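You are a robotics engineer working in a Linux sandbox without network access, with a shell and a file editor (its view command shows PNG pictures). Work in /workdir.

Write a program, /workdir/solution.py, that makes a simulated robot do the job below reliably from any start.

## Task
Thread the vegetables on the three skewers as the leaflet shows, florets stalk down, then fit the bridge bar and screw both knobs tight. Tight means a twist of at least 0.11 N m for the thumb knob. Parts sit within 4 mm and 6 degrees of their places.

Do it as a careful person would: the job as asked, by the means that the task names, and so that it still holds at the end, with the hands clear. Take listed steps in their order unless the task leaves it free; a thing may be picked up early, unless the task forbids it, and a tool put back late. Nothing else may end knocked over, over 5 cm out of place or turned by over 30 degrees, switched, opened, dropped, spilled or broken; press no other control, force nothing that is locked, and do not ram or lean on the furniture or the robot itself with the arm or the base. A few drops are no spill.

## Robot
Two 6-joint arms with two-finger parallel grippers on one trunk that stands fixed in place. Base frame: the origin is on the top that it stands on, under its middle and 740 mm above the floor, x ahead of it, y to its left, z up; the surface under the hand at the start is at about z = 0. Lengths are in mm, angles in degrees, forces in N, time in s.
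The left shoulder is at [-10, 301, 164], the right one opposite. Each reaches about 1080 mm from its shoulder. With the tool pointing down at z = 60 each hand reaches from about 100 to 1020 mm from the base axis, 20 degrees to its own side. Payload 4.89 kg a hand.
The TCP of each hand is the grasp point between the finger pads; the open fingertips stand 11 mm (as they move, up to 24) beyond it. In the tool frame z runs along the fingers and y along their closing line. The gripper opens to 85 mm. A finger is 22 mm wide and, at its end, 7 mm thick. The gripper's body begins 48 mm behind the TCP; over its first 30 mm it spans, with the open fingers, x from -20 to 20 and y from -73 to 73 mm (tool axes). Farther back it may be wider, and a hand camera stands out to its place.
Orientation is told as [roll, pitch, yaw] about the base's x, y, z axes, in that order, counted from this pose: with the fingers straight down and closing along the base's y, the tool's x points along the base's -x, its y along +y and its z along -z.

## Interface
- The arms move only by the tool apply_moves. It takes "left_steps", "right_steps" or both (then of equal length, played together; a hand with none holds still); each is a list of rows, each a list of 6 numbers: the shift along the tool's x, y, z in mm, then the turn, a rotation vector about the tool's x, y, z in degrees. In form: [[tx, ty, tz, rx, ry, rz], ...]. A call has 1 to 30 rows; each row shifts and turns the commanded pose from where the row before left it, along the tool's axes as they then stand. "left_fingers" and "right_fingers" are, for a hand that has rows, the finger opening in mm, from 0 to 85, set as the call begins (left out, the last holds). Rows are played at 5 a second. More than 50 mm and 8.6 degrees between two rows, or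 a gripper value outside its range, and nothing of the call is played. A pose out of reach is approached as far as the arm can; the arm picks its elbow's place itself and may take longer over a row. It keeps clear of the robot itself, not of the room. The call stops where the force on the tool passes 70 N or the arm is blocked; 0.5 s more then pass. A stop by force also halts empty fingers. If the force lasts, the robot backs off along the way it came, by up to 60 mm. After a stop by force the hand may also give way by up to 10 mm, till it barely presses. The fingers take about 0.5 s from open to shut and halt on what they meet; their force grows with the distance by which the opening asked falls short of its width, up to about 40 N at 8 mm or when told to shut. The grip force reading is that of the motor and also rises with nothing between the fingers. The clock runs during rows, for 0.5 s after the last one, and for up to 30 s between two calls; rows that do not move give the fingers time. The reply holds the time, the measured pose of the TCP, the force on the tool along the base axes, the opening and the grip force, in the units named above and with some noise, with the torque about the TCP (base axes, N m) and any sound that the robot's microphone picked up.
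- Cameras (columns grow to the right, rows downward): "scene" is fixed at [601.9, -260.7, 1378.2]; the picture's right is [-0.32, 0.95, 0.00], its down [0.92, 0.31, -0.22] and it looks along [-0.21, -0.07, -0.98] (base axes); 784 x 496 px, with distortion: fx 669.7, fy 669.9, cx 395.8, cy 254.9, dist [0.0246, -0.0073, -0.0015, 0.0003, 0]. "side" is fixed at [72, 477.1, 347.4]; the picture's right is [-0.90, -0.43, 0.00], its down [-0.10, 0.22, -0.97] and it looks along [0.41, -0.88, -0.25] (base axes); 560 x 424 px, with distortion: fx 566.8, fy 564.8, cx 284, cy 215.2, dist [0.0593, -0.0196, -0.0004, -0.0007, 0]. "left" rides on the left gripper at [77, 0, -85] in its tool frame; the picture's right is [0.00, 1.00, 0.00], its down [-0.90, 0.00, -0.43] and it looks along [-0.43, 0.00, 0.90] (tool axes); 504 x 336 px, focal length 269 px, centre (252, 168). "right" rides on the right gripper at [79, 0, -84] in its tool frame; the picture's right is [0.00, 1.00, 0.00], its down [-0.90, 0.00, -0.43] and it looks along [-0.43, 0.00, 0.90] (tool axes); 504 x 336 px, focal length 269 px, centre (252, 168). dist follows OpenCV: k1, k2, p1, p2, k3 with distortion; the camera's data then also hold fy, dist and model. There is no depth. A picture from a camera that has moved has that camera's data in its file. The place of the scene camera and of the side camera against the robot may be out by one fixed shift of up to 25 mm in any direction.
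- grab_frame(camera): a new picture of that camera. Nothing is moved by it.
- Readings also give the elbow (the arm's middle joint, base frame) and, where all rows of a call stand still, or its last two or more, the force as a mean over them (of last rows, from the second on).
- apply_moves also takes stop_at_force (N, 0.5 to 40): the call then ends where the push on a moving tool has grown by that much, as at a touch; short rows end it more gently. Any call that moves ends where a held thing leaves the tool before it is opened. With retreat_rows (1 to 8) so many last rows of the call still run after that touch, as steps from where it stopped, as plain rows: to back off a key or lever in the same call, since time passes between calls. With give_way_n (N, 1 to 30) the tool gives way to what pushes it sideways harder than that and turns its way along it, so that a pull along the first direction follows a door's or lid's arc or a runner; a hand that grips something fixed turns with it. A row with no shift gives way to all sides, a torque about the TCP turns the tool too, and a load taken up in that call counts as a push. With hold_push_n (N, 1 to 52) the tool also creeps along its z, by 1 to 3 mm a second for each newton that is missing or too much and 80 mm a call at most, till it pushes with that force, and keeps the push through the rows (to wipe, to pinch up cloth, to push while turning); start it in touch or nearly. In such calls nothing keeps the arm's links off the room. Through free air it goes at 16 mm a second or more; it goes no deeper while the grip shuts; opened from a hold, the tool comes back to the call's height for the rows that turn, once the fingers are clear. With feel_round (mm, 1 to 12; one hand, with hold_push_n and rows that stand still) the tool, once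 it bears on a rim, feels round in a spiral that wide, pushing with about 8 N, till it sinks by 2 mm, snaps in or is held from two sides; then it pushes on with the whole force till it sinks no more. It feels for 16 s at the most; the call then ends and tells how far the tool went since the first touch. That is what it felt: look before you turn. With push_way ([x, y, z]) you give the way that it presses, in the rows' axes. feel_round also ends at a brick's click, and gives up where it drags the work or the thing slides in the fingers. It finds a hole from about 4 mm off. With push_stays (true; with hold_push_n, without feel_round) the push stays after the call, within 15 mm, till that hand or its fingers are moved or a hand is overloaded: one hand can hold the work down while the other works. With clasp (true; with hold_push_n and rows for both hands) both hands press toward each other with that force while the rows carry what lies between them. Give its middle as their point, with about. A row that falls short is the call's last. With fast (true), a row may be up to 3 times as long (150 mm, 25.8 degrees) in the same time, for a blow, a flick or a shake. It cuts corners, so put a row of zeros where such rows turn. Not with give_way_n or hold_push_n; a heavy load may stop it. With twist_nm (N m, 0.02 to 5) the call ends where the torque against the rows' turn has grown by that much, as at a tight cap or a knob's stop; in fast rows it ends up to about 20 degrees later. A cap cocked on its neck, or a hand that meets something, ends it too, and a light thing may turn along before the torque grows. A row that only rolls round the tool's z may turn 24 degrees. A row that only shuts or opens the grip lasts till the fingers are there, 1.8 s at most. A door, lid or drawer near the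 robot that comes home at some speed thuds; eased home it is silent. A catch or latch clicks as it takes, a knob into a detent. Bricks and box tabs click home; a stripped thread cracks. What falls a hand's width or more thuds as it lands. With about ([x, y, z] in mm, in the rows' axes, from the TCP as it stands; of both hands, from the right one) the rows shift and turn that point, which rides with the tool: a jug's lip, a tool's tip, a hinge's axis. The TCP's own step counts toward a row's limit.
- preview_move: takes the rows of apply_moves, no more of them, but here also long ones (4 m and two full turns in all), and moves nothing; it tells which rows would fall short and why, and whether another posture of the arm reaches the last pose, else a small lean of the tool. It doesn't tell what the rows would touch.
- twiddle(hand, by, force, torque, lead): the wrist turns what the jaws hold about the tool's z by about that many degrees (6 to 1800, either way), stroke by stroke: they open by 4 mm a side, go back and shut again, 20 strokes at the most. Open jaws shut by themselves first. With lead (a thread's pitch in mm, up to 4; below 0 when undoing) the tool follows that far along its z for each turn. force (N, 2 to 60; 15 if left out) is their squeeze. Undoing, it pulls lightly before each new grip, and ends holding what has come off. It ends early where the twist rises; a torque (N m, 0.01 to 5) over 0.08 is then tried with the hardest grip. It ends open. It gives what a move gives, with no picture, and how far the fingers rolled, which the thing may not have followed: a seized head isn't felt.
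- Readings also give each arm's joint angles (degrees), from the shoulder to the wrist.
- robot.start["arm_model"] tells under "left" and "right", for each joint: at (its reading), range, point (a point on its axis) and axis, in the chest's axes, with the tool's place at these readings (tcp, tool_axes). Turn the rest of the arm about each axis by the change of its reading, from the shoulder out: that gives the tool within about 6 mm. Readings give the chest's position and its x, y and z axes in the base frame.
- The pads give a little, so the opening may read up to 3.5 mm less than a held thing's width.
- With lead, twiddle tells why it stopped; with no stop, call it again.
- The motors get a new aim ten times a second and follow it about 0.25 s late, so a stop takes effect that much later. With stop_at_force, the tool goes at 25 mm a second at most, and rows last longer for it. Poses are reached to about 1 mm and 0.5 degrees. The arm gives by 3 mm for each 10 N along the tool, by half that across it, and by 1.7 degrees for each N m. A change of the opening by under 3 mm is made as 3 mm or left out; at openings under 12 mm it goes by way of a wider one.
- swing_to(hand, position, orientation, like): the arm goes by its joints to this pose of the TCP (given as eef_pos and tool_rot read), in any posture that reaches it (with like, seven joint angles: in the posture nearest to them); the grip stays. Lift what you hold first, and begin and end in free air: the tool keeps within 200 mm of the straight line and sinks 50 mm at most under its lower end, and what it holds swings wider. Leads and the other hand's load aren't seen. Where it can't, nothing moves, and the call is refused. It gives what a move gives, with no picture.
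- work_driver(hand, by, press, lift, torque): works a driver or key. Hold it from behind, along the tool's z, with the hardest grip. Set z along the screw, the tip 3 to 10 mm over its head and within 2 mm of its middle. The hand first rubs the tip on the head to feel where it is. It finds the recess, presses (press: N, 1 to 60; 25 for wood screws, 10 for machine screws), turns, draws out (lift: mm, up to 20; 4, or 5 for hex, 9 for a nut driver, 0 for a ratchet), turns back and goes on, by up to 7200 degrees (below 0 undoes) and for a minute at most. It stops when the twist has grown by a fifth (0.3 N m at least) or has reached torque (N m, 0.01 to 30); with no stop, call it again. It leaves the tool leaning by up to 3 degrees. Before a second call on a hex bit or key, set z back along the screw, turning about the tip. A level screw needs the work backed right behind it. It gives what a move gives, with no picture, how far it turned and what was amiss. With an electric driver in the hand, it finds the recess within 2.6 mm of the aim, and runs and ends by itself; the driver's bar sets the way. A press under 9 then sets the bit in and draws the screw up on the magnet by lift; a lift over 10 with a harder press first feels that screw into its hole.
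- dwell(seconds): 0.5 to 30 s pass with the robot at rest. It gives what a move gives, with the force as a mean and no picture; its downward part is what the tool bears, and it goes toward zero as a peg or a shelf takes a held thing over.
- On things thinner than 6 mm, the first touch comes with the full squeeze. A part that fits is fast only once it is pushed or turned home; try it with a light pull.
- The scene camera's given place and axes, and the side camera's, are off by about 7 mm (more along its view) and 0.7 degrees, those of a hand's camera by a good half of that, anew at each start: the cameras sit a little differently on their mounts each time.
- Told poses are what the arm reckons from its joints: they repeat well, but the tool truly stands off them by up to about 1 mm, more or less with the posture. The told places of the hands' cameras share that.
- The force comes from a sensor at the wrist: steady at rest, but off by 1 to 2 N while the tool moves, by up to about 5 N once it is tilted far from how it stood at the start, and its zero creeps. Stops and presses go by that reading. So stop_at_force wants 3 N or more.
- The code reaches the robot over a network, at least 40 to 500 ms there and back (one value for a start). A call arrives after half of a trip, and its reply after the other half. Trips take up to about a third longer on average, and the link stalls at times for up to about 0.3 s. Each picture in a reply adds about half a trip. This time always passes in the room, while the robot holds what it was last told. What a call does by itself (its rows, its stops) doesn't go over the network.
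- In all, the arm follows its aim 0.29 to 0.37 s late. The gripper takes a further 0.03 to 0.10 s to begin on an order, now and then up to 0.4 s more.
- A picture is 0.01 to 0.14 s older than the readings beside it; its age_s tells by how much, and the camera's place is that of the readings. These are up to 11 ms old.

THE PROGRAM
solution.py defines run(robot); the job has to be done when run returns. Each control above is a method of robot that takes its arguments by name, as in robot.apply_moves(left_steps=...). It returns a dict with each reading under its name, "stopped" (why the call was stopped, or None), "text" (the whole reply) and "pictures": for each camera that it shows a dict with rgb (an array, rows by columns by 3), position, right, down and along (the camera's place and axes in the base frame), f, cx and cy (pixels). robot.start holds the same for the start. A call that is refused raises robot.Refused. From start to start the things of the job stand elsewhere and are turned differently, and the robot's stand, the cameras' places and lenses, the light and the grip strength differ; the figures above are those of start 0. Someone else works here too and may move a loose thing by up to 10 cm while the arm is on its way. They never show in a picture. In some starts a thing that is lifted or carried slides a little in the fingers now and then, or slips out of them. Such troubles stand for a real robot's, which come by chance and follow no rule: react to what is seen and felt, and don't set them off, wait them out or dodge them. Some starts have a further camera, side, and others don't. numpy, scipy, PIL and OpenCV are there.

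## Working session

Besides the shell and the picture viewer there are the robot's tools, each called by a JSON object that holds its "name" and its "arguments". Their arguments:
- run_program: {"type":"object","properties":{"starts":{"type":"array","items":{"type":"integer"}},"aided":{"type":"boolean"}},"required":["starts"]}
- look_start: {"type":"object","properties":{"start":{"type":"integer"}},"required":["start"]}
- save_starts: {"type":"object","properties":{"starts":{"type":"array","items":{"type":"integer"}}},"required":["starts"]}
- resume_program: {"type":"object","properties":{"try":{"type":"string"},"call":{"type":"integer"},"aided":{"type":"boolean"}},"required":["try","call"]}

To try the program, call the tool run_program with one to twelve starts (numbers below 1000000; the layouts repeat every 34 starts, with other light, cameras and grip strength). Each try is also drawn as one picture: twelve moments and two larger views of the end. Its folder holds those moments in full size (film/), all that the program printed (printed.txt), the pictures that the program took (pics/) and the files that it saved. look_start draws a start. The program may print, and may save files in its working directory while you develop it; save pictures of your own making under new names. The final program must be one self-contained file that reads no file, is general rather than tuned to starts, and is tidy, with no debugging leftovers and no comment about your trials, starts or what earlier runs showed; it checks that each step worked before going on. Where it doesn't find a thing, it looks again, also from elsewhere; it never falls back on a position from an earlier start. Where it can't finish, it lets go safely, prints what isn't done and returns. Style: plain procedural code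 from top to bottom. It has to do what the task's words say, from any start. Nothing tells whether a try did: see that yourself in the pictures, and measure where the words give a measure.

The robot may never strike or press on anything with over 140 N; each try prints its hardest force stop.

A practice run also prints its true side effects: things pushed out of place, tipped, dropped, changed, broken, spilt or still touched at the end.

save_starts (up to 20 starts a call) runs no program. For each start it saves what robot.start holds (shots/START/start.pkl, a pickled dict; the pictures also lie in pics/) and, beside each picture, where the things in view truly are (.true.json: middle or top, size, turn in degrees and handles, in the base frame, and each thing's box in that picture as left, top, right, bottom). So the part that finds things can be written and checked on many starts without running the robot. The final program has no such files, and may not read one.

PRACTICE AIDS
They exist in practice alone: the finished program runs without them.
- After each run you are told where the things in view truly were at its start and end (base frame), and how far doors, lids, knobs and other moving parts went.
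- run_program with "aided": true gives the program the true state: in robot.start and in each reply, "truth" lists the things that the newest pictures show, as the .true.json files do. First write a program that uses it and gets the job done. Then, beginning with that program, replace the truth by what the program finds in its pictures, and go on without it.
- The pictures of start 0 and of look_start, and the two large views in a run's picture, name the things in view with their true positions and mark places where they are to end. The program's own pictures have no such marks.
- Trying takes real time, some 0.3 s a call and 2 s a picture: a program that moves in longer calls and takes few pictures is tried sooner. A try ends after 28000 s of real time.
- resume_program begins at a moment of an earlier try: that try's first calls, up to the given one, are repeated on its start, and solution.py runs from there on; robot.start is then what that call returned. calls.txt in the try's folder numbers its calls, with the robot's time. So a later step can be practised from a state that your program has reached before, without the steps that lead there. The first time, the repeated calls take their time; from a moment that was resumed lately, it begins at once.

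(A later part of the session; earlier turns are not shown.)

```bash
cd /workdir; cat src/i_thread.py src/j_job.py; cat w/z_dev.py w/x_torque.py w/build.sh
```

```text
# ---------------------------------------------------------------- threading

THREAD_PITCH = 1.0
TIGHT = 0.16
OFFSETS = np.stack(np.meshgrid(*[np.arange(-6.0, 6.1, 0.3)] * 2), -1)


def on_skewer(cell, index, z, spin=0.0):
    """A part's pose on a skewer, with its middle at this height and turned by so much against the stand."""
    return make_pose(skewer_foot(cell["stand"], index) + z * UP, cell["stand"][:3, :3] @ turn(spin * UP))


def seat_height(cell, kind, index):
    """The height of the part's middle when it is home."""
    return stack_top(cell, index) + HEIGHT["bar"] * (kind == "knob") + HEIGHT[kind] / 2


def plan_threading(cell, hand, kind, grip, index):
    """The ways to bring the held part down a skewer, as (its turn against the stand, its lowest height), best first."""
    askew = np.degrees(np.arccos(np.clip(-grip[2, 2], -1, 1)))
    if askew > {"knob": 4.0, "bar": 31.0}.get(kind, MOST_LEAN + 3):
        return []
    spins = np.arange(0, 360, {"bar": 180, "pepper": 90}.get(kind, 15))
    above = SKEWER_TOP + HEIGHT[kind] / 2
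    palm = (np.linalg.inv(grip) @ [0, 0, PALM + 5, 1])[2] / max(grip[2, 2] ** 2, 0.3)
    lowest = max(seat_height(cell, kind, index), SKEWER_TOP - palm) + np.array([0, 12, 25]) * (kind != "knob")
    heights = np.r_[np.minimum(lowest, above), above, above + 35]
    tools = np.array([[on_skewer(cell, index, z, spin) for z in heights] for spin in spins]) @ np.linalg.inv(grip)
    room = feasible(dict(cell, bar_on=False), hand, tools, WIDTH[kind] + 10, spare=index)
    plans = [(3 * abs(np.sin(np.radians(spin))) + 2 * level + 0.2 * max(8 - left[level:].min(), 0)
              + abs(solve_joints(cell, hand, tool[3])[0][0, 5]) / 120, spin, heights[level])
             for spin, left, tool in zip(spins, room, tools) for level in range(3) if left[level:].min() > -1]
    return [plan[1:] for plan in sorted(plans)]


def sight_skewer(cell, index, spin):
    """Measures the stand from above the skewer, checks the held part's seat in the fingers, and holds the part ready."""
    hold = cell["hold"]
    hand, kind, load = hold["hand"], hold["kind"], load_balls(hold["kind"], hold["grip"])
    for _ in range(3):
        before = cell["stand"]
        ready = on_skewer(cell, index, SKEWER_TOP + HEIGHT[kind] / 2 + 30, spin) @ np.linalg.inv(hold["grip"])
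        across = unit(ready[:3, 1] * [1, 1, 0])
        upright = make_pose(ready[:3, 3] + 20 * np.cross(across, -UP), np.c_[np.cross(across, -UP), across, -UP])
        if not any(holds(cell) and travel(cell, hand, pose, load=load) for pose in (upright, ready)) or not holds(cell):
            return False
        view = look(cell, hand)
        hold["slid"] = slide_seen(cell, view) > 3.5
        if hold["slid"]:
            return False
        blot_out(view["free"], view, corners_of(kind, view["tool"] @ hold["grip"]))
        if not measure_stand(cell, [view]):
            view = look_at(cell, hand, before[:3, 3], 380, slant=10, fingers=None, load=load)
            if view is None or not measure_stand(cell, [view]):
                return False
        if distance(before, cell["stand"]) < 15 and abs(heading(before) - heading(cell["stand"])) < 10:
            near = distance(pose_of(cell, hand), ready) < 25 and alike(pose_of(cell, hand), ready)
            return near or travel(cell, hand, ready, load=load)
    return False


def expected_offset(cell, hand, tool):
    """How far from its measured place a hole should find the tip, by where the earlier ones did. One share of
    that is taken to be fixed in the room, the other to turn with the tool."""
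    def shares(pose):
        return np.c_[np.eye(2), unit(pose[:2, :2].T).T]

    slopes = np.vstack([1.2 * np.eye(4)] + [shares(pose) for pose, _ in cell["entries"][hand]])
    offsets = np.hstack([np.zeros(4)] + [offset for _, offset in cell["entries"][hand]])
    return shares(tool) @ np.linalg.lstsq(slopes, offsets, rcond=None)[0]


def next_offset(kind, expected, misses):
    """Where to try next. A miss (x, y, depth) sinks the deeper, the nearer the pointed tip was to the hole's middle."""
    belief = np.exp(-np.hypot(np.linalg.norm(OFFSETS - expected, axis=-1), 0.5) / 1.3)
    if misses:
        off = np.linalg.norm(OFFSETS[..., None, :] - np.array(misses)[:, :2], axis=-1)
        rest = np.array(misses)[:, 2] - 0.85 * np.maximum((3.0 if kind == "knob" else 3.6) - off, 0)
        flat = (rest.sum(-1, keepdims=True) + 0.25 * 0.5) / (len(misses) + 0.25)
        belief *= np.prod((1 + ((rest - flat) / 0.8) ** 2) ** -2 * (ramp(off, 0.5, 1.3) + 0.03), axis=-1)
        belief *= np.exp(-(flat[..., 0] - 0.5) ** 2 / 3)
    return OFFSETS.reshape(-1, 2)[np.argmax(ndimage.gaussian_filter(belief, 2))]


def peck(cell, hand, aim):
    """Comes down gently on the skewer's tip at this tool pose, and goes on a little way where the hole takes the tip."""
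    stopped = move_straight(cell, hand, shifted(aim, 3.5 * UP), 4, stop_at_force=4)
    if not stopped and distance(pose_of(cell, hand), aim) > 0.35:
        stopped = move_straight(cell, hand, shifted(aim, 2.5 * UP), 4, stop_at_force=4)
    if not stopped:
        move_straight(cell, hand, shifted(aim, -7 * UP), 0.8, stop_at_force=3.2)


def slide_down(cell, hand, z, force):
    tool = pose_of(cell, hand)
    return move_straight(cell, hand, shifted(tool, (z - tool[2, 3]) * UP), 3.5, stop_at_force=force, give_way_n=3)


def guide_home(cell, hand, z):
    """Takes the part down the skewer; where it catches on the way, eases it off and tries a little aside."""
    for aside in ((0, 0, 2), (0.8, 0, 2), (-1.6, 0, 2), (0.8, 0.8, 2), (0, -1.6, 2)):
        if not slide_down(cell, hand, z, 8) or pose_of(cell, hand)[2, 3] < z + 12:
            return
        lift(cell, hand, np.array(aside))


def enter(cell, index, spin, lowest, pecks):
    """Feels for the skewer's tip round its measured place and guides the held part down. Returns whether it is on."""
    hold, misses = cell["hold"], []
    hand, kind = hold["hand"], hold["kind"]
    touching, deepest = on_skewer(cell, index, np.array([[SKEWER_TOP + HEIGHT[kind] / 2], [lowest]]), spin) @ np.linalg.inv(hold["grip"])
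    expected = expected_offset(cell, hand, touching)
    if move_straight(cell, hand, shifted(touching, np.r_[expected, 14]), 12, stop_at_force=8):
        return False
    for _ in range(pecks):
        peck(cell, hand, shifted(touching, np.r_[next_offset(kind, expected, misses), 0]))
        tool = pose_of(cell, hand)
        offset = (tool - touching)[:3, 3] * [1, 1, -1]
        if holds(cell) and offset[2] > 4.5:
            if kind != "knob":
                slide_down(cell, hand, touching[2, 3] - 14, 6)
            hold["slid"] = slide_seen(cell, look(cell, hand)) > 5
        depth = touching[2, 3] - pose_of(cell, hand)[2, 3]
        if holds(cell) and not hold["slid"] and depth > (4.5 if kind == "knob" else 11):
            cell["entries"][hand].append((touching, np.clip(offset[:2], -3, 3)))
            if kind != "knob":
                guide_home(cell, hand, deepest[2, 3])
            return True
        misses.append(offset)
        lift(cell, hand, (max(depth, 0) + 4) * UP)
        if depth < -2:
            hold["grip"] = np.linalg.inv(tool) @ shifted(tool @ hold["grip"], depth * UP)
        if depth < -2 or hold["slid"] or not holds(cell):
            break
    return False


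def let_go(cell, hand):
    """Opens the fingers a little and draws them up, clear of the skewers."""
    set_fingers(cell, hand, opening_of(cell, hand) + 10)
    lift(cell, hand, (SKEWER_TOP + 62 - pose_of(cell, hand)[2, 3]) * UP, 15)


def turn_knob(cell, hand):
    """Screws the knob between the fingers down. Returns whether the twist rose to that of a tight knob."""
    for _ in range(5):
        try:
            cell["reading"] = cell["robot"].twiddle(hand=hand, by=720, lead=THREAD_PITCH, torque=TIGHT)
        except cell["robot"].Refused:
            return False
        if cell["reading"]["stopped"]:
            return "torque asked" in cell["reading"]["stopped"]
    return False


def try_knob(cell, index):
    """Takes hold of a knob on its skewer and tightens it as need be. Returns whether it is tight."""
    grip, z = plain_grip("knob"), seat_height(cell, "knob", index)
    for hand in (cell["hand"], OTHER[cell["hand"]]):
        for spin, _ in plan_threading(as_if_parked(cell, OTHER[hand]), hand, "knob", grip, index)[:9:3]:
            above = on_skewer(cell, index, z + 50, spin) @ np.linalg.inv(grip)
            if use_hand(cell, hand) and travel(cell, hand, above, 45) and measure_stand(cell, [look(cell, hand)]):
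                tool = on_skewer(cell, index, z + 0.5, spin) @ np.linalg.inv(grip)
                blocked = move_straight(cell, hand, shifted(tool, 30 * UP)) or move_straight(cell, hand, tool, 4, stop_at_force=5)
                tight = not blocked and turn_knob(cell, hand)
                let_go(cell, hand)
                if tight:
                    return True
    return False


def seen_on_skewer(cell, kind, index, view):
    """Whether the view shows a part of this kind at its place on the skewer, by its colour and its edges."""
    seat = on_skewer(cell, index, seat_height(cell, kind, index))
    fits = [fit_shape(kind, seat @ make_pose([0, 0, 0], way), [view], [0.5, 0.5, 1.5, 1, 1, 10], (6, 4, 3, 3))
            for way in next(lying_ways(kind))]
    pose, scores = max(fits, key=lambda fit: fit[1]["all"])
    radius = {"corn": 18.0, "bar": 8.0, "knob": 8.0}.get(kind, 12.0)
    pixels = project(view, carry(pose, rings((radius, min(HEIGHT[kind] / 2, 11)))))
    colour = sample(view["maps"]["metal" if kind == "bar" else kind] * view["free"], pixels).mean()
    return min(colour, scores["all"]) > 0.3


def thread(cell, index):
    """Puts the held part on a skewer and lets go of it there. Returns whether it did."""
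    hold = cell["hold"]
    hand, kind = hold["hand"], hold["kind"]
    for pecks in (7, 7, 12):
        for spin, lowest in plan_threading(cell, hand, kind, hold["grip"], index)[:9:3]:
            if not hold["slid"] and sight_skewer(cell, index, spin):
                break
        else:
            return False
        if enter(cell, index, spin, lowest, pecks):
            if kind == "knob":
                turn_knob(cell, hand)
            let_go(cell, hand)
            return True
        lift(cell, hand, 25 * UP)
    return False


# ---------------------------------------------------------------- the job

def next_part(cell, kind, search):
    """The likeliest loose part of this kind that has not been tried too often; those seen for sure come first."""
    parts = [part for part in cell["parts"] if part["kind"] == kind and len(part["hands failed"]) <= search + 4 * part["sure"]]
    return min(parts, default=None,
               key=lambda part: doubt(cell, part["pose"], part["score"] + part["sure"]) + 200 * len(part["hands failed"]))


def fetch(cell, part, index):
    """Gets the part into the hand that suits it best. Returns whether it did."""
    for _ in range(2):
        hand = choose_hand(cell, part, index)
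        views = examine(cell, hand, part) if use_hand(cell, hand) else None
        part["sure"] = views is not None
        if views is None or tilt(part["pose"]) < 5 and part["kind"] != "pepper" or choose_hand(cell, part, index) == hand:
            break
    if views and take(cell, hand, part, index, views):
        return True
    part["hands failed"].append(hand)
    look_round(cell, part["kind"], part["pose"][:3, 3])
    return False


def shows_threaded(cell, kind, index, felt):
    """Looks whether a part sits on the skewer: one view must show it where it was felt to go on, else two."""
    hand, view = cell["hand"], look(cell, cell["hand"])
    first = seen_on_skewer(cell, kind, index, view)
    if first and felt:
        return True
    top = skewer_foot(cell["stand"], index) + stack_top(cell, index) * UP
    other = look_at(cell, hand, top, 240, [view], slant=18)
    if other is None or not measure_stand(cell, [view, other]):
        return felt
    return (any if felt else all)(seen_on_skewer(cell, kind, index, each) for each in (view, other))


def fit_part(cell, kind, index):
    """Gets one part of this kind onto the skewer. Returns whether it is there."""
    for search, attempt in itertools.product(range(4), range(9)):
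        if search and not attempt:
            survey(cell, search)
        part = next_part(cell, kind, search // 2)
        if part is not None and fetch(cell, part, index):
            hand = cell["hand"]
            threaded = holds(cell) and thread(cell, index)
            if holds(cell):
                put_down(cell)
            if holds(cell):
                return False
            place, cell["hold"] = pose_of(cell, hand)[:3, 3], None
            over_skewer = np.linalg.norm(place[:2] - skewer_foot(cell["stand"], index)[:2]) < 45
            if (threaded or over_skewer) and shows_threaded(cell, kind, index, threaded):
                return True
            look_round(cell, kind, place)
    return False


def do_job(cell):
    """Goes through the leaflet's steps, and stops at the first that fails."""
    if not any(survey(cell, again) for again in range(3)):
        return
    for layer in LAYERS:
        for index, kind in enumerate(layer):
            if not fit_part(cell, kind, index):
                return
            cell["stacks"][index].append(kind)
    cell["bar_on"] = fit_part(cell, "bar", 1)
    if cell["bar_on"]:
        fitted = [index for index in (0, 2) if fit_part(cell, "knob", index)]
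        cell["tight"] = [index for index in fitted if try_knob(cell, index)]


def stand_back(cell):
    """Sets down what a hand may still hold, and takes the hand away."""
    hand = cell["hand"]
    if holds(cell):
        tool = pose_of(cell, hand)
        move_straight(cell, hand, shifted(tool, -tool[2, 3] * UP), 5, stop_at_force=4)
        let_go(cell, hand)
    if hand:
        park(cell, hand)


def run(robot):
    cell = begin(robot)
    do_job(cell)
    stand_back(cell)
    undone = [f"{kind} in layer {number + 1} of the {SKEWERS[index]} skewer" for number, layer in enumerate(LAYERS)
              for index, kind in enumerate(layer) if len(cell["stacks"][index]) <= number]
    undone += ["bridge bar"] * (not cell["bar_on"]) + [f"{SKEWERS[index]} knob" for index in (0, 2) if index not in cell["tight"]]
    print("Not done: " + ", ".join(undone) if undone else "Done: all threaded, the bar is on and both knobs are tight.")


# ======== DEV LOGGING (not part of the final program)
import pickle,time,functools
np.set_printoptions(precision=1,suppress=True,linewidth=200)
T0=time.time();LOG=dict(views=[],truth=None,notes=[]);STACK=[];CELL=[None];TRUTH=[None]
KIND={'corn':'corn','pepp':'pepper','cour':'courgette','core':'floret','thum':'knob','brid':'bar','roas':'stand'}
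def _near(kind,p):
    c=[t for t in TRUTH[0] or [] if KIND.get(t['name'][:4])==kind]
    if not c: return ''
    t=min(c,key=lambda t:np.linalg.norm(np.array(t['centre'])-p));e=np.array(p)-t['centre']
    return ' err %s true tilt %s yaw %s'%(e,t['tilt'],t['yaw'])
_LF=open('log.txt','w')
def _say(*a): print('%4d %4d'%(CELL[0]['reading']['t'],time.time()-T0),' '*len(STACK),*a,flush=True,file=_LF)
def look(cell,hand):
    r=cell['robot'].grab_frame(camera=hand);TRUTH[0]=r.get('truth')
    v=make_view(cell,hand,r['pictures'][hand])
    LOG['views'].append(dict({a:b for a,b in v.items() if a in('hand','raw','told','f','middle','tool','opening','arms')},tag='/'.join(STACK),all=r.get('truth'),t=cell['reading']['t'],
        stacks=[list(s) for s in cell['stacks']],stand=cell['stand'],hold=dict(cell['hold']) if cell['hold'] else None,job=LOG.get('job')))
    v['n']=len(LOG['views'])-1
    return v
def _wrap(name,after=None,before=None):
    f=globals()[name]
    def g(*a,**k):
        if before: before(*a,**k)
        STACK.append(name)
        try: r=f(*a,**k)
        finally: STACK.pop()
        if after:
            s=after(r,*a,**k)
            if s: _say(name,s)
        return r
    globals()[name]=g
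def _p(P): return '%s tilt %.1f yaw %.1f'%(P[:3,3],tilt(P),heading(P))
def _g(G): return '%s askew %.1f'%(G[:3,3],np.degrees(np.arctan2(-G[0,2],-G[2,2])))
def _rd(cell,h): r=cell['reading'];return 'w %s %sN F %s'%(r[h+'_gripper_width'],r[h+'_grip_force'],r[h+'_wrist_force'])
_wrap('survey',lambda r,cell,*a:'%s wall %s leaflets %s parts %s'%(r,cell['side_wall'],np.array(cell['leaflets']).round().tolist(),{k:sum(p['kind']==k for p in cell['parts']) for k in HEIGHT}))
_wrap('learn_camera',lambda r,cell,h:'%s %s %s %s'%(h,r,cell['camera_error'][h][:3,3],turn_between(np.eye(3),cell['camera_error'][h][:3,:3]).round(2).tolist()))
_wrap('fit_stand',lambda r,*a:LOG.setdefault('sc',[]).append(round(r[1],2)))
_wrap('measure_stand',lambda r,cell,v:str(LOG.pop('sc'))+('%s'%_p(cell['stand'])+_near('stand',cell['stand'][:3,3]+62*UP) if r else 'FAILED')+' v%s'%v[-1].get('n'))
_wrap('measure_part',lambda r,kind,rough,v:'%s %s score %.2f v%s'%(kind,_p(r[0]),r[1],[x.get('n') for x in v])+_near(kind,r[0][:3,3]))
_wrap('fit_part',lambda r,cell,kind,i:'' if r else 'FAILED',lambda cell,kind,i:(LOG.update(job=(kind,i)),_say('=== %s on %d'%(kind,i))))
_wrap('take',lambda r,cell,h,part,i,v:'%s %s %s'%(h,'ok '+_g(cell['hold']['grip']) if r else 'FAILED %s'%_p(part['pose']),_rd(cell,h)))
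_wrap('examine',lambda r,cell,h,part:'' if r else 'NOT THERE %s'%part['pose'][:3,3])
_wrap('drag',lambda r,cell,h,part:'%s to %s'%(h,part['pose'][:3,3]))
_wrap('slide_seen',lambda r,cell,v:'%.1f of %d v%s'%(r,sum(len(e[0]) for e in cell['hold']['edges']),v['n'])+_near(cell['hold']['kind'],(v['tool']@cell['hold']['grip'])[:3,3]))
_wrap('enter',lambda r,cell,i,spin,lo,pr:'%s spin %s aim %s %s'%(r,spin,LOG.pop('exp',''),' '.join(LOG.pop('pecks',[]))))
_wrap('seen_on_skewer',lambda r,cell,kind,i,v:'%s v%s'%(r,v.get('n'))+_near(kind,on_skewer(cell,i,seat_height(cell,kind,i))[:3,3]))
_wrap('put_down',lambda r,cell:'%s'%pose_of(cell,cell['hand'])[:3,3])
_wrap('look_round',lambda r,cell,kind,p:'%s'%[(q['pose'][:2,3].round().tolist(),round(float(q['score']),2),len(q['hands failed'])) for q in sorted(cell['parts'],key=lambda q:doubt(cell,q['pose'],q['score'])) if q['kind']==kind][:3])
_wrap('sight_skewer',lambda r,*a:'' if r else 'FAILED');_wrap('turn_knob',lambda r,*a:'%s'%r);_wrap('try_knob',lambda r,*a:'%s'%r);_wrap('shows_threaded');_wrap('peck');_wrap('expected_offset',lambda r,*a:LOG.update(exp=r));_wrap('slide_down')
_agrees=robot_agrees
def robot_agrees(cell,hand,poses):
    r=_agrees(cell,hand,poses)
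    if not r: _say('refused',STACK[-1:],hand,poses[-1][:3,3])
    return r
_play=play
def play(cell,hand,rows,fingers=None,**o):
    if STACK and STACK[-1]=='peck': d0=((pose_of(cell,hand)@cell['hold']['grip'])[:3,3]-skewer_foot(cell['stand'],LOG['job'][1]))@cell['stand'][:3,:3]
    r=_play(cell,hand,rows,fingers,**o)
    if STACK and STACK[-1]=='peck' and o.get('stop_at_force')==3.2:
        P=pose_of(cell,hand)@cell['hold']['grip'];i=LOG['job'][1];d=(P[:3,3]-skewer_foot(cell['stand'],i))
        LOG.setdefault('pecks',[]).append('(%.1f,%.1f)%.1f'%(d[0],d[1],SKEWER_TOP+HEIGHT[cell['hold']['kind']]/2-d[2]))
    elif STACK and STACK[-1]=='slide_down':
        if r: _say('down to',(pose_of(cell,hand)@cell['hold']['grip'])[:3,3],_rd(cell,hand),(r or '')[:60])
    elif r: _say('STOP',STACK[-1:],pose_of(cell,hand)[:3,3],_rd(cell,hand),r[:140])
    x=[(a,b) for a,b in cell['reading'].items() if not a.startswith(('left','right','chest','stopped')) and a not in('text','truth','pictures','t','head pan, tilt')]
    if x: _say('EXTRA',STACK[-1:],x)
    return r
_begin=begin
def begin(robot):
    cell=CELL[0]=_begin(robot);LOG['truth']=robot.start.get('truth')
    for v in cell['survey']: LOG['views'].append(dict({a:b for a,b in v.items() if a in('hand','raw','told','f','middle','tool','opening','arms')},tag='start'))
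    def f(_f=robot.twiddle,**k):
        r=_f(**k);h=k['hand'];_say('twiddle',r.get('fingers rolled'),r[h+'_eef_pos'],r[h+'_torque'],r['stopped'],r.get('heard',''));return r
    robot.twiddle=f
    return cell
_run=run
def run(robot):
    t0=time.time()
    try: _run(robot)
    finally:
        c=CELL[0];LOG['cell']={k:c[k] for k in c if k not in('robot','survey','chart')};LOG['cell']['reading']={k:v for k,v in c['reading'].items() if k not in('pictures',)}
        pickle.dump(LOG,open('views.pkl','wb'));print('real %d s cpu %d s'%(time.time()-t0,time.process_time()))
        


_stand_back=stand_back
def stand_back(cell):
    if len(cell['tight'])==2:
        hand=cell['hand'];index=2;grip=plain_grip('knob');z=seat_height(cell,'knob',index)
        spin=plan_threading(cell,hand,'knob',grip,index)[0][0]
        tool=on_skewer(cell,index,z+.5,spin)@np.linalg.inv(grip)
        set_fingers(cell,hand,45);move_straight(cell,hand,shifted(tool,30*UP));move_straight(cell,hand,tool,4,stop_at_force=5)
        play(cell,hand,[STILL]*5,18)
        for sign,n in((1,10),(-1,12)):
          o=[]
          for k in range(n):
            play(cell,hand,[[0,0,0,0,0,2*sign]]+[STILL]*2);r=cell['reading'];o.append((r[hand+'_tool_rot'][2],r[hand+'_torque'][2]))
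            if abs(o[-1][1])>.4: break
          _say('TORQUE',o);look(cell,hand);_say([(t['name'][:5],t['centre'],t['yaw']) for t in TRUTH[0] or [] if t['name'][:4] in('thum','roas')])
        let_go(cell,hand)
    _stand_back(cell)
cd /workdir; if [ "$1" = final ]; then cat src/[a-y]_*.py > solution.py; else cat src/[a-y]_*.py w/z_dev.py $1 > solution.py; fi; python -m py_compile solution.py && wc -l solution.py
```

```bash
cd /workdir; cut -c1-260 runs/021_start13/log.txt
```

```text
  92   50    measure_stand [0.94][ 368.5 -538.1   -0. ] tilt 0.0 yaw -90.1 err [0.5 1.9 0. ] true tilt 0 yaw -90.0 v19
  92   50   learn_camera right True [3.8 0.1 4.2] [0.12, -0.52, -0.36]
  92   51  survey True wall -936.0 leaflets [[531.0, -750.0, -324.0], [582.0, -33.0, 522.0]] parts {'corn': 4, 'courgette': 6, 'pepper': 4, 'floret': 6, 'knob': 6, 'bar': 6}
  92   51  === corn on 0
 106   60    measure_part corn [ 327.6 -378.1   14.4] tilt 14.7 yaw 1.0 score 0.81 v[20, 21] err [ 0.6  0.9 -1.6] true tilt 15 yaw -176.0
 126   75   take right ok [ 2.   0.  14.2] askew -1.1 w 42.8 13.4N F [-0.2, 0.6, -0.3]
 132   80    slide_seen 0.5 of 89 v24 err [ 0.3  0.  -1.9] true tilt 1 yaw 60.0
 132   80    measure_stand [0.95][ 369.  -537.7   -0. ] tilt 0.0 yaw -90.0 err [1.  2.3 0. ] true tilt 0 yaw -90.0 v24
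 175  113     down to [ 369.8 -473.2  130. ] w 42.8 13.3N F [-0.5, -1.0, -1.3] stopped in row 3 (right hand): the force on the tool changed
 175  113    slide_seen 0.7 of 89 v25 err [ 0.8  0.  -2.3] true tilt 1 yaw 61.0
 185  122    slide_seen 0.7 of 89 v26 err [ 0.2 -0.1 -2.2] true tilt 1 yaw 61.0
 191  126   enter True spin 330 aim [0. 0.] (0.2,-0.6)3.5 (0.1,1.3)2.8 (-0.8,-0.6)3.4 (-0.8,0.7)2.6 (1.2,-1.4)4.5 (0.1,-2.8)6.8
 196  129    seen_on_skewer True v27 err [-0.   2.3  0. ] true tilt 0 yaw 62.0
 196  129  === courgette on 1
 207  137    measure_part courgette [ 469.7 -411.9   10. ] tilt 0.0 yaw -5.1 score 0.75 v[28, 29] err [ 0.7  1.1 -0. ] true tilt 0 yaw -66.0
 225  147   take right ok [ 0.1  0.  15.8] askew -0.3 w 38.5 11.8N F [-0.5, 0.1, -1.0]
 229  152    slide_seen 0.3 of 83 v32 err [2.2 0.  0.3] true tilt 0 yaw -138.0
 229  152    measure_stand [0.92][ 368.4 -537.7   -0. ] tilt 0.0 yaw -90.3 err [0.4 2.3 0. ] true tilt 0 yaw -90.0 v32
 242  162    slide_seen 0.4 of 83 v33 err [ 1.5 -0.5  0.4] true tilt 0 yaw -138.0
 247  167   enter True spin 15 aim [ 0.8 -1.2] (1.5,-2.3)7.3
 252  170    seen_on_skewer True v34 err [-0.6  2.3  0. ] true tilt 0 yaw -139.0
 252  170  === pepper on 2
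 264  178    measure_part pepper [ 270.1 -565.8    6. ] tilt 0.0 yaw 17.3 score 0.82 v[35, 36] err [ 1.1  1.2 -0. ] true tilt 0 yaw 19.0
 284  194   take right ok [-0.2  0.  20. ] askew 0.1 w 34.8 9.8N F [-0.7, 0.6, -1.2]
 289  198    slide_seen 1.1 of 29 v39 err [-1.4  0.1 -0. ] true tilt 0 yaw 91.0
 289  198    measure_stand [0.91][ 368.4 -538.1   -0. ] tilt 0.0 yaw -90.2 err [0.4 1.9 0. ] true tilt 0 yaw -90.0 v39
 306  213    slide_seen 1.2 of 29 v40 err [-1.3 -0.4  0.5] true tilt 1 yaw 91.0
 312  217   enter True spin 180 aim [ 0.7 -1.9] (1.1,-1.9)2.0 (-0.7,-2.0)7.9
 317  220    seen_on_skewer True v41 err [-0.8  1.9  0. ] true tilt 0 yaw 92.0
 317  220  === pepper on 0
 327  228    measure_part pepper [ 147.5 -606.7    6. ] tilt 0.0 yaw -23.6 score 0.81 v[42, 43] err [ 0.5  1.3 -0. ] true tilt 0 yaw 156.0
 333  234    refused ['take'] right [ 149.8 -607.6   27.1]
 333  234    refused ['take'] right [ 149.8 -607.6   27.1]
 355  248   take right ok [-2.   0.  20.2] askew -10.0 w 42.5 12.9N F [0.1, 1.1, -0.3]
 361  254    slide_seen 0.7 of 65 v46 err [ 1.  -1.  -0.5] true tilt 10 yaw -90.0
 361  254    measure_stand [0.91][ 368.5 -538.2   -0. ] tilt 0.0 yaw -90.3 err [0.5 1.8 0. ] true tilt 0 yaw -90.0 v46
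 396  284    slide_seen 0.7 of 65 v47 err [ 0.3 -1.5 -0.5] true tilt 1 yaw -91.0
 402  288   enter True spin 180 aim [ 1.  -1.5] (0.8,-0.8)2.1 (1.0,-1.8)2.1 (3.0,-1.0)1.0 (-0.8,-2.0)7.0
 407  291    seen_on_skewer True v48 err [-0.2  1.8  0. ] true tilt 0 yaw -91.0
 407  291  === floret on 1
 419  300    measure_part floret [ 390.3 -760.6   24. ] tilt 0.0 yaw -17.6 score 0.69 v[49, 50] err [ 1.3  1.4 -0. ] true tilt 0 yaw -84.0
 442  317   take right ok [-0.1 -0.  15.2] askew -0.1 w 37.2 12.5N F [0.3, 0.2, -2.0]
 447  321    slide_seen 0.5 of 49 v53 err [-2.6  1.3  0. ] true tilt 0 yaw 12.0
 447  321    measure_stand [0.93][ 368.6 -538.2   -0. ] tilt 0.0 yaw -90.0 err [0.6 1.8 0. ] true tilt 0 yaw -90.0 v53
 460  334    slide_seen 0.8 of 49 v54 err [-2.   0.7 -0.2] true tilt 4 yaw 11.0
 465  342   enter True spin 165 aim [-0.3 -1.9] (-0.2,-1.4)6.6
 470  346    seen_on_skewer True v55 err [0.6 0.8 0. ] true tilt 0 yaw 9.0
 470  346  === courgette on 2
 480  352    measure_part courgette [ 224.8 -355.6   18. ] tilt 0.0 yaw -4.8 score 0.73 v[56, 57] err [ 1.8  2.4 -0. ] true tilt 0 yaw -135.0
 501  365   take right ok [ 2.9 -0.  18.9] askew 20.0 w 38.5 11.8N F [0.0, -0.1, -1.4]
 506  370    slide_seen 0.2 of 69 v60 err [-1.   2.5 -0.5] true tilt 20 yaw -20.0
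 506  370    measure_stand [0.95][ 369.6 -537.1   -0. ] tilt 0.0 yaw -90.0 err [0.6 2.9 0. ] true tilt 0 yaw -90.0 v60
 520  382    slide_seen 0.3 of 69 v61 err [-0.5  3.1 -1.4] true tilt 1 yaw -22.0
 526  388   enter True spin 195 aim [-0.6 -1.4] (-0.5,-1.6)6.6
 531  393    seen_on_skewer True v62 err [1.6 3.9 0. ] true tilt 0 yaw -24.0
 531  393  === courgette on 0
 537  398    refused ['examine'] right [ 212.3 -285.7   93.5]
 545  402    measure_part courgette [ 218.9 -287.4   17.1] tilt 9.3 yaw -36.7 score 0.68 v[63, 64] err [ 0.9  2.6 -0.9] true tilt 0 yaw -122.0
 565  417   take right ok [-0.9  0.  18.1] askew -21.1 w 38.5 12.2N F [-0.3, -0.8, -1.7]
 569  421    slide_seen 0.4 of 72 v67 err [ 2.  -0.1 -0.2] true tilt 10 yaw -177.0
 569  421    measure_stand [0.91][ 368.8 -538.    -0. ] tilt 0.0 yaw -90.1 err [-0.2  2.   0. ] true tilt 0 yaw -90.0 v67
 628  486     down to [ 371.8 -474.3  120.3] w 38.5 12.2N F [-0.1, 0.3, 0.1] stopped in row 4 (right hand): the force on the tool changed
 628  488    slide_seen 0.6 of 72 v68 err [ 2.2 -0.4 -0.7] true tilt 11 yaw -177.0
 633  498   enter True spin 0 aim [-0.  -1.8] (0.4,-1.5)0.4 (-0.9,-3.4)0.5 (-1.8,-1.6)0.1 (2.3,-3.7)2.9 (2.8,-3.2)3.8 (3.3,-4.1)3.3 (3.9,-2.6)7.3
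 638  503    seen_on_skewer True v69 err [0.8 2.  0. ] true tilt 0 yaw -178.0
 638  503  === corn on 1
 650  511    measure_part corn [ 527.9 -258.7   11. ] tilt 0.0 yaw -11.5 score 0.82 v[70, 71] err [ 0.9  1.3 -0. ] true tilt 0 yaw 2.0
 669  523   take right ok [ 0.   0.  13.7] askew -0.0 w 42.8 13.3N F [-0.6, -0.1, -1.6]
 680  533    slide_seen 0.6 of 93 v74 err [ 0.2  2.5 -0.3] true tilt 0 yaw 104.0
 680  533    measure_stand [0.95][ 370.  -538.6   -0. ] tilt 0.0 yaw -90.2 err [1.  1.4 0. ] true tilt 0 yaw -90.0 v74
 693  545    slide_seen 0.6 of 93 v75 err [ 0.2  2.4 -0.4] true tilt 0 yaw 104.0
 697  553   enter True spin 180 aim [-0.4 -1.5] (-0.4,-2.3)7.1
 702  556    seen_on_skewer True v76 err [1.  2.4 0. ] true tilt 0 yaw 104.0
 702  556  === floret on 2
 714  565    measure_part floret [ 490.2 -810.    24. ] tilt 0.0 yaw 134.0 score 0.66 v[77, 78] err [ 1.2 -0.  -0. ] true tilt 0 yaw 147.0
 737  581   take right ok [-0.3  0.  15.3] askew 0.2 w 36.8 11.4N F [-0.3, 0.4, -2.1]
 743  587    slide_seen 0.4 of 53 v81 err [-0.7  1.3  0.2] true tilt 1 yaw -79.0
 743  587    measure_stand [0.95][ 370.1 -537.2   -0. ] tilt 0.0 yaw -90.0 err [1.1 2.8 0. ] true tilt 0 yaw -90.0 v81
 762  609    slide_seen 0.4 of 53 v82 err [0.  1.7 0.5] true tilt 0 yaw -79.0
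 768  617   enter True spin 0 aim [-0.3 -1.8] (-0.1,-2.3)2.9 (-0.4,-1.6)6.9
 773  622    seen_on_skewer True v83 err [0.1 2.8 0. ] true tilt 0 yaw -79.0
 773  622  === floret on 0
 786  630    measure_part floret [ 101.1 -777.7   16. ] tilt 0.0 yaw -1.0 score 0.73 v[84, 85] err [ 1.1  1.3 -0. ] true tilt 0 yaw -80.0
 804  641   take right ok [ 0.1 -0.  15.2] askew 0.1 w 38.5 10.8N F [-0.5, -0.3, -2.4]
 809  645    slide_seen 0.8 of 53 v88 err [-0.2  1.8 -0.5] true tilt 0 yaw -166.0
 809  645    measure_stand [0.95][ 370.1 -537.8   -0. ] tilt 0.0 yaw -90.2 err [1.1 2.2 0. ] true tilt 0 yaw -90.0 v88
 837  670    slide_seen 0.6 of 53 v89 err [-0.2  1.5 -0.4] true tilt 1 yaw -166.0
 841  675   enter True spin 0 aim [-0.5 -1.4] (-0.9,-1.1)2.3 (0.5,-1.7)2.1 (-1.6,-2.8)5.5
 846  681    seen_on_skewer True v90 err [1.3 3.2 0. ] true tilt 0 yaw -166.0
 846  681  === pepper on 1
 858  689    measure_part pepper [ 223.6 -660.8    6. ] tilt 0.0 yaw 101.3 score 0.78 v[91, 92] err [ 1.6  1.2 -0. ] true tilt 0 yaw 12.0
 878  703   take right ok [-0.6 -0.  19.4] askew -0.1 w 34.8 9.7N F [-0.5, -0.6, -2.2]
 882  706    slide_seen 0.7 of 35 v95 err [-0.3  2.5  0.1] true tilt 1 yaw 0.0
 882  706    measure_stand [0.96][ 370.  -538.6   -0. ] tilt 0.0 yaw -90.1 err [1.  1.4 0. ] true tilt 0 yaw -90.0 v95
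 894  721    slide_seen 1.5 of 35 v96 err [-0.1  2.   0.4] true tilt 2 yaw 1.0
 898  730   enter True spin 180 aim [-0.5 -2. ] (-0.6,-2.2)7.4
 902  737    seen_on_skewer True v97 err [1.  2.4 0. ] true tilt 0 yaw 1.0
 902  737  === corn on 2
 913  745    measure_part corn [ 186.1 -208.1   15.3] tilt 16.4 yaw 12.3 score 0.77 v[98, 99] err [ 1.1  1.9 -1.7] true tilt 19 yaw 146.0
 939  764   take right ok [ 2.   0.  13.6] askew -1.0 w 41.5 16.2N F [-0.6, -1.1, -2.5]
 944  770    slide_seen 0.4 of 86 v102 err [ 2.1  2.7 -2.5] true tilt 3 yaw 62.0
 944  770    measure_stand [0.95][ 370.6 -538.9   -0. ] tilt 0.0 yaw -90.0 err [1.6 1.1 0. ] true tilt 0 yaw -90.0 v102
 957  780    slide_seen 0.3 of 86 v103 err [ 1.6  2.8 -1.9] true tilt 3 yaw 62.0
 961  783   enter True spin 15 aim [-0.8 -1.3] (-0.9,-0.7)7.3
 966  787    seen_on_skewer True v104 err [1.6 2.1 0. ] true tilt 0 yaw 62.0
 966  787  === bar on 1
 977  795    measure_part bar [ 469.2 -563.9    5. ] tilt 0.0 yaw -87.4 score 0.95 v[105, 106] err [ 1.2  1.1 -0. ] true tilt 0 yaw -87.0
 998  808   take right ok [-0.1 -0.  21.9] askew 0.1 w 22.0 33.5N F [-0.4, 0.0, -3.1]
1001  812    slide_seen 0.4 of 35 v109 err [-0.   2.6 -0.1] true tilt 1 yaw -90.0
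1001  812    measure_stand [0.94][ 369.9 -538.8   -0. ] tilt 0.0 yaw -90.2 err [0.9 1.2 0. ] true tilt 0 yaw -90.0 v109
1042  878    slide_seen 1.4 of 35 v110 err [-0.3  3.1 -0.1] true tilt 1 yaw -90.0
1045  888   enter True spin 0 aim [-0.6 -1.9] (-0.6,-1.2)1.3 (-0.9,-3.4)0.5 (1.7,-1.9)0.8 (-2.6,-1.1)0.7 (-0.1,1.5)6.9
1049  899    seen_on_skewer True v111 err [0.9 0.2 0. ] true tilt 0 yaw -90.0
1049  899  === knob on 0
1059  906    measure_part knob [ 231.9 -485.9    8.5] tilt 0.0 yaw 1.5 score 0.92 v[112, 113] err [ 0.9  2.1 -0.5] true tilt 0 yaw -54.0
1078  917   take right ok [-2.5 -0.  19.9] askew -20.1 w 26.5 33.5N F [0.0, 1.0, -1.7]
1087  924    STOP ['put_down'] [ 487.  -181.8   28.2] w 26.5 33.0N F [-0.4, 0.7, -0.5] stopped in row 17 (right hand): the force on the tool changed by as much as was asked; the commanded pose now lies on the row's line, as far
1092  927   put_down [ 486.6 -181.5   98.2]
1101  932    measure_stand [0.75][ 368.7 -526.1   -0. ] tilt 0.0 yaw -90.7 err [-0.3 13.9  0. ] true tilt 0 yaw -90.0 v117
1101  932   look_round [([212.0, -786.0], 0.87, 0), ([488.0, -177.0], 0.84, 0), ([281.0, -93.0], 0.58, 0)]
1115  941    measure_part knob [ 211.2 -787.4    8.5] tilt 0.0 yaw 5.1 score 0.87 v[118, 119] err [ 1.2  1.6 -0.5] true tilt 0 yaw 179.0
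1133  951   take right ok [ 0.3 -0.  18.8] askew 0.2 w 26.5 32.8N F [-0.6, -0.5, -2.2]
1137  957    slide_seen 0.4 of 25 v122 err [-2.3  1.7 -0.3] true tilt 0 yaw -98.0
1137  957    measure_stand [0.96][ 369.4 -537.7   -0. ] tilt 0.0 yaw -90.1 err [0.4 2.3 0. ] true tilt 0 yaw -90.0 v122
1170 1034    slide_seen 0.3 of 25 v123 err [-1.8  1.2  0.2] true tilt 0 yaw -97.0
1170 1034   enter True spin 180 aim [ 0.  -1.9] (-0.3,-2.4)0.5 (1.3,-1.2)0.4 (-0.4,-1.0)1.2 (-2.2,-0.4)6.4
1170 1272    twiddle 720.0 [368.7, -473.5, 142.5] [0.08, -0.04, -0.02] None 
1220 1505    twiddle 720.0 [368.5, -473.3, 139.4] [0.16, -0.01, 0.01] None 
1272 1728    twiddle 720.0 [367.9, -473.1, 137.2] [0.15, 0.11, 0.03] None 
1324 1768    twiddle 15.0 [367.6, -473.0, 137.4] [0.04, 0.05, 0.03] the twist at the wrist rose to the torque asked for 
1337 1768   turn_knob True
1341 1772    seen_on_skewer True v124 err [1.5 1.3 0.5] true tilt 0 yaw -115.0
1341 1772  === knob on 2
1353 1781    measure_part knob [ 486.4 -176.5    8.5] tilt 0.0 yaw -1.1 score 0.88 v[125, 126] err [ 0.4  1.5 -0.5] true tilt 0 yaw -97.0
1371 1795   take right ok [-0.6  0.  17.9] askew 0.5 w 26.5 33.2N F [0.1, -1.0, -2.1]
1382 1808    slide_seen 0.3 of 25 v129 err [ 0.   2.3 -0.7] true tilt 0 yaw -5.0
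1382 1808    measure_stand [0.94][ 369.2 -536.2   -0. ] tilt 0.0 yaw -89.7 err [1.2 2.8 0. ] true tilt 0 yaw -90.0 v129
1391 1826    slide_seen 0.2 of 25 v130 err [0.7 2.3 0.1] true tilt 0 yaw -6.0
1391 1826   enter True spin 180 aim [-0.7 -1.1] (-1.1,-1.6)6.3
1391 1968    twiddle 720.0 [368.4, -604.5, 141.1] [0.16, 0.05, 0.02] None 
1442 2093    twiddle 720.0 [368.1, -604.4, 138.7] [0.19, 0.04, 0.0] None 
1493 2223    twiddle 720.0 [367.6, -604.0, 136.7] [0.13, 0.08, -0.01] None 
1547 2254    twiddle 0.0 [367.5, -603.9, 137.0] [0.04, 0.08, 0.01] the twist at the wrist rose to the torque asked for 
1559 2254   turn_knob True
1563 2256    seen_on_skewer True v131 err [2.5 1.8 0.5] true tilt 0 yaw -15.0
1567 2258   measure_stand [0.95][ 368.5 -535.8   -0. ] tilt 0.0 yaw -90.0 err [1.5 2.2 0. ] true tilt 0 yaw -90.0 v132
1572 2301    twiddle 29.0 [368.9, -470.3, 138.8] [0.13, 0.13, 0.01] the twist at the wrist rose to the torque asked for 
1586 2301   turn_knob True
1591 2303  try_knob True
1594 2305   measure_stand [0.95][ 369.2 -534.7   -0. ] tilt 0.0 yaw -90.3 err [1.2 2.3 0. ] true tilt 0 yaw -90.0 v133
1599 2341    twiddle 0.0 [368.3, -601.7, 140.1] [0.11, 0.03, 0.01] the twist at the wrist rose to the torque asked for 
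1612 2341   turn_knob True
1616 2343  try_knob True
1642 2427  TORQUE [(-91.7, 0.27), (-94.0, 0.3), (-95.9, 0.35), (-97.8, 0.22), (-99.9, 0.31), (-101.9, 0.36), (-103.9, 0.34), (-105.7, 0.37), (-107.9, 0.27), (-109.8, 0.41)]
1642 2430  [('roast', [368.0, -538.0, 62.0], -90.0), ('thumb', [368.0, -604.0, 120.0], -34.0), ('thumb', [368.0, -472.0, 120.0], -152.0)]
1664 2533  TORQUE [(-108.9, -0.18), (-107.0, -0.26), (-104.9, -0.22), (-103.1, -0.19), (-100.8, -0.36), (-98.8, -0.13), (-97.0, -0.23), (-94.6, -0.26), (-92.7, -0.21), (-90.9, -0.23), (-88.7, -0.22), (-86.9, -0.19)]
1664 2535  [('roast', [368.0, -538.0, 62.0], -90.0), ('thumb', [368.0, -604.0, 120.0], -18.0), ('thumb', [368.0, -472.0, 120.0], -151.0)]
```

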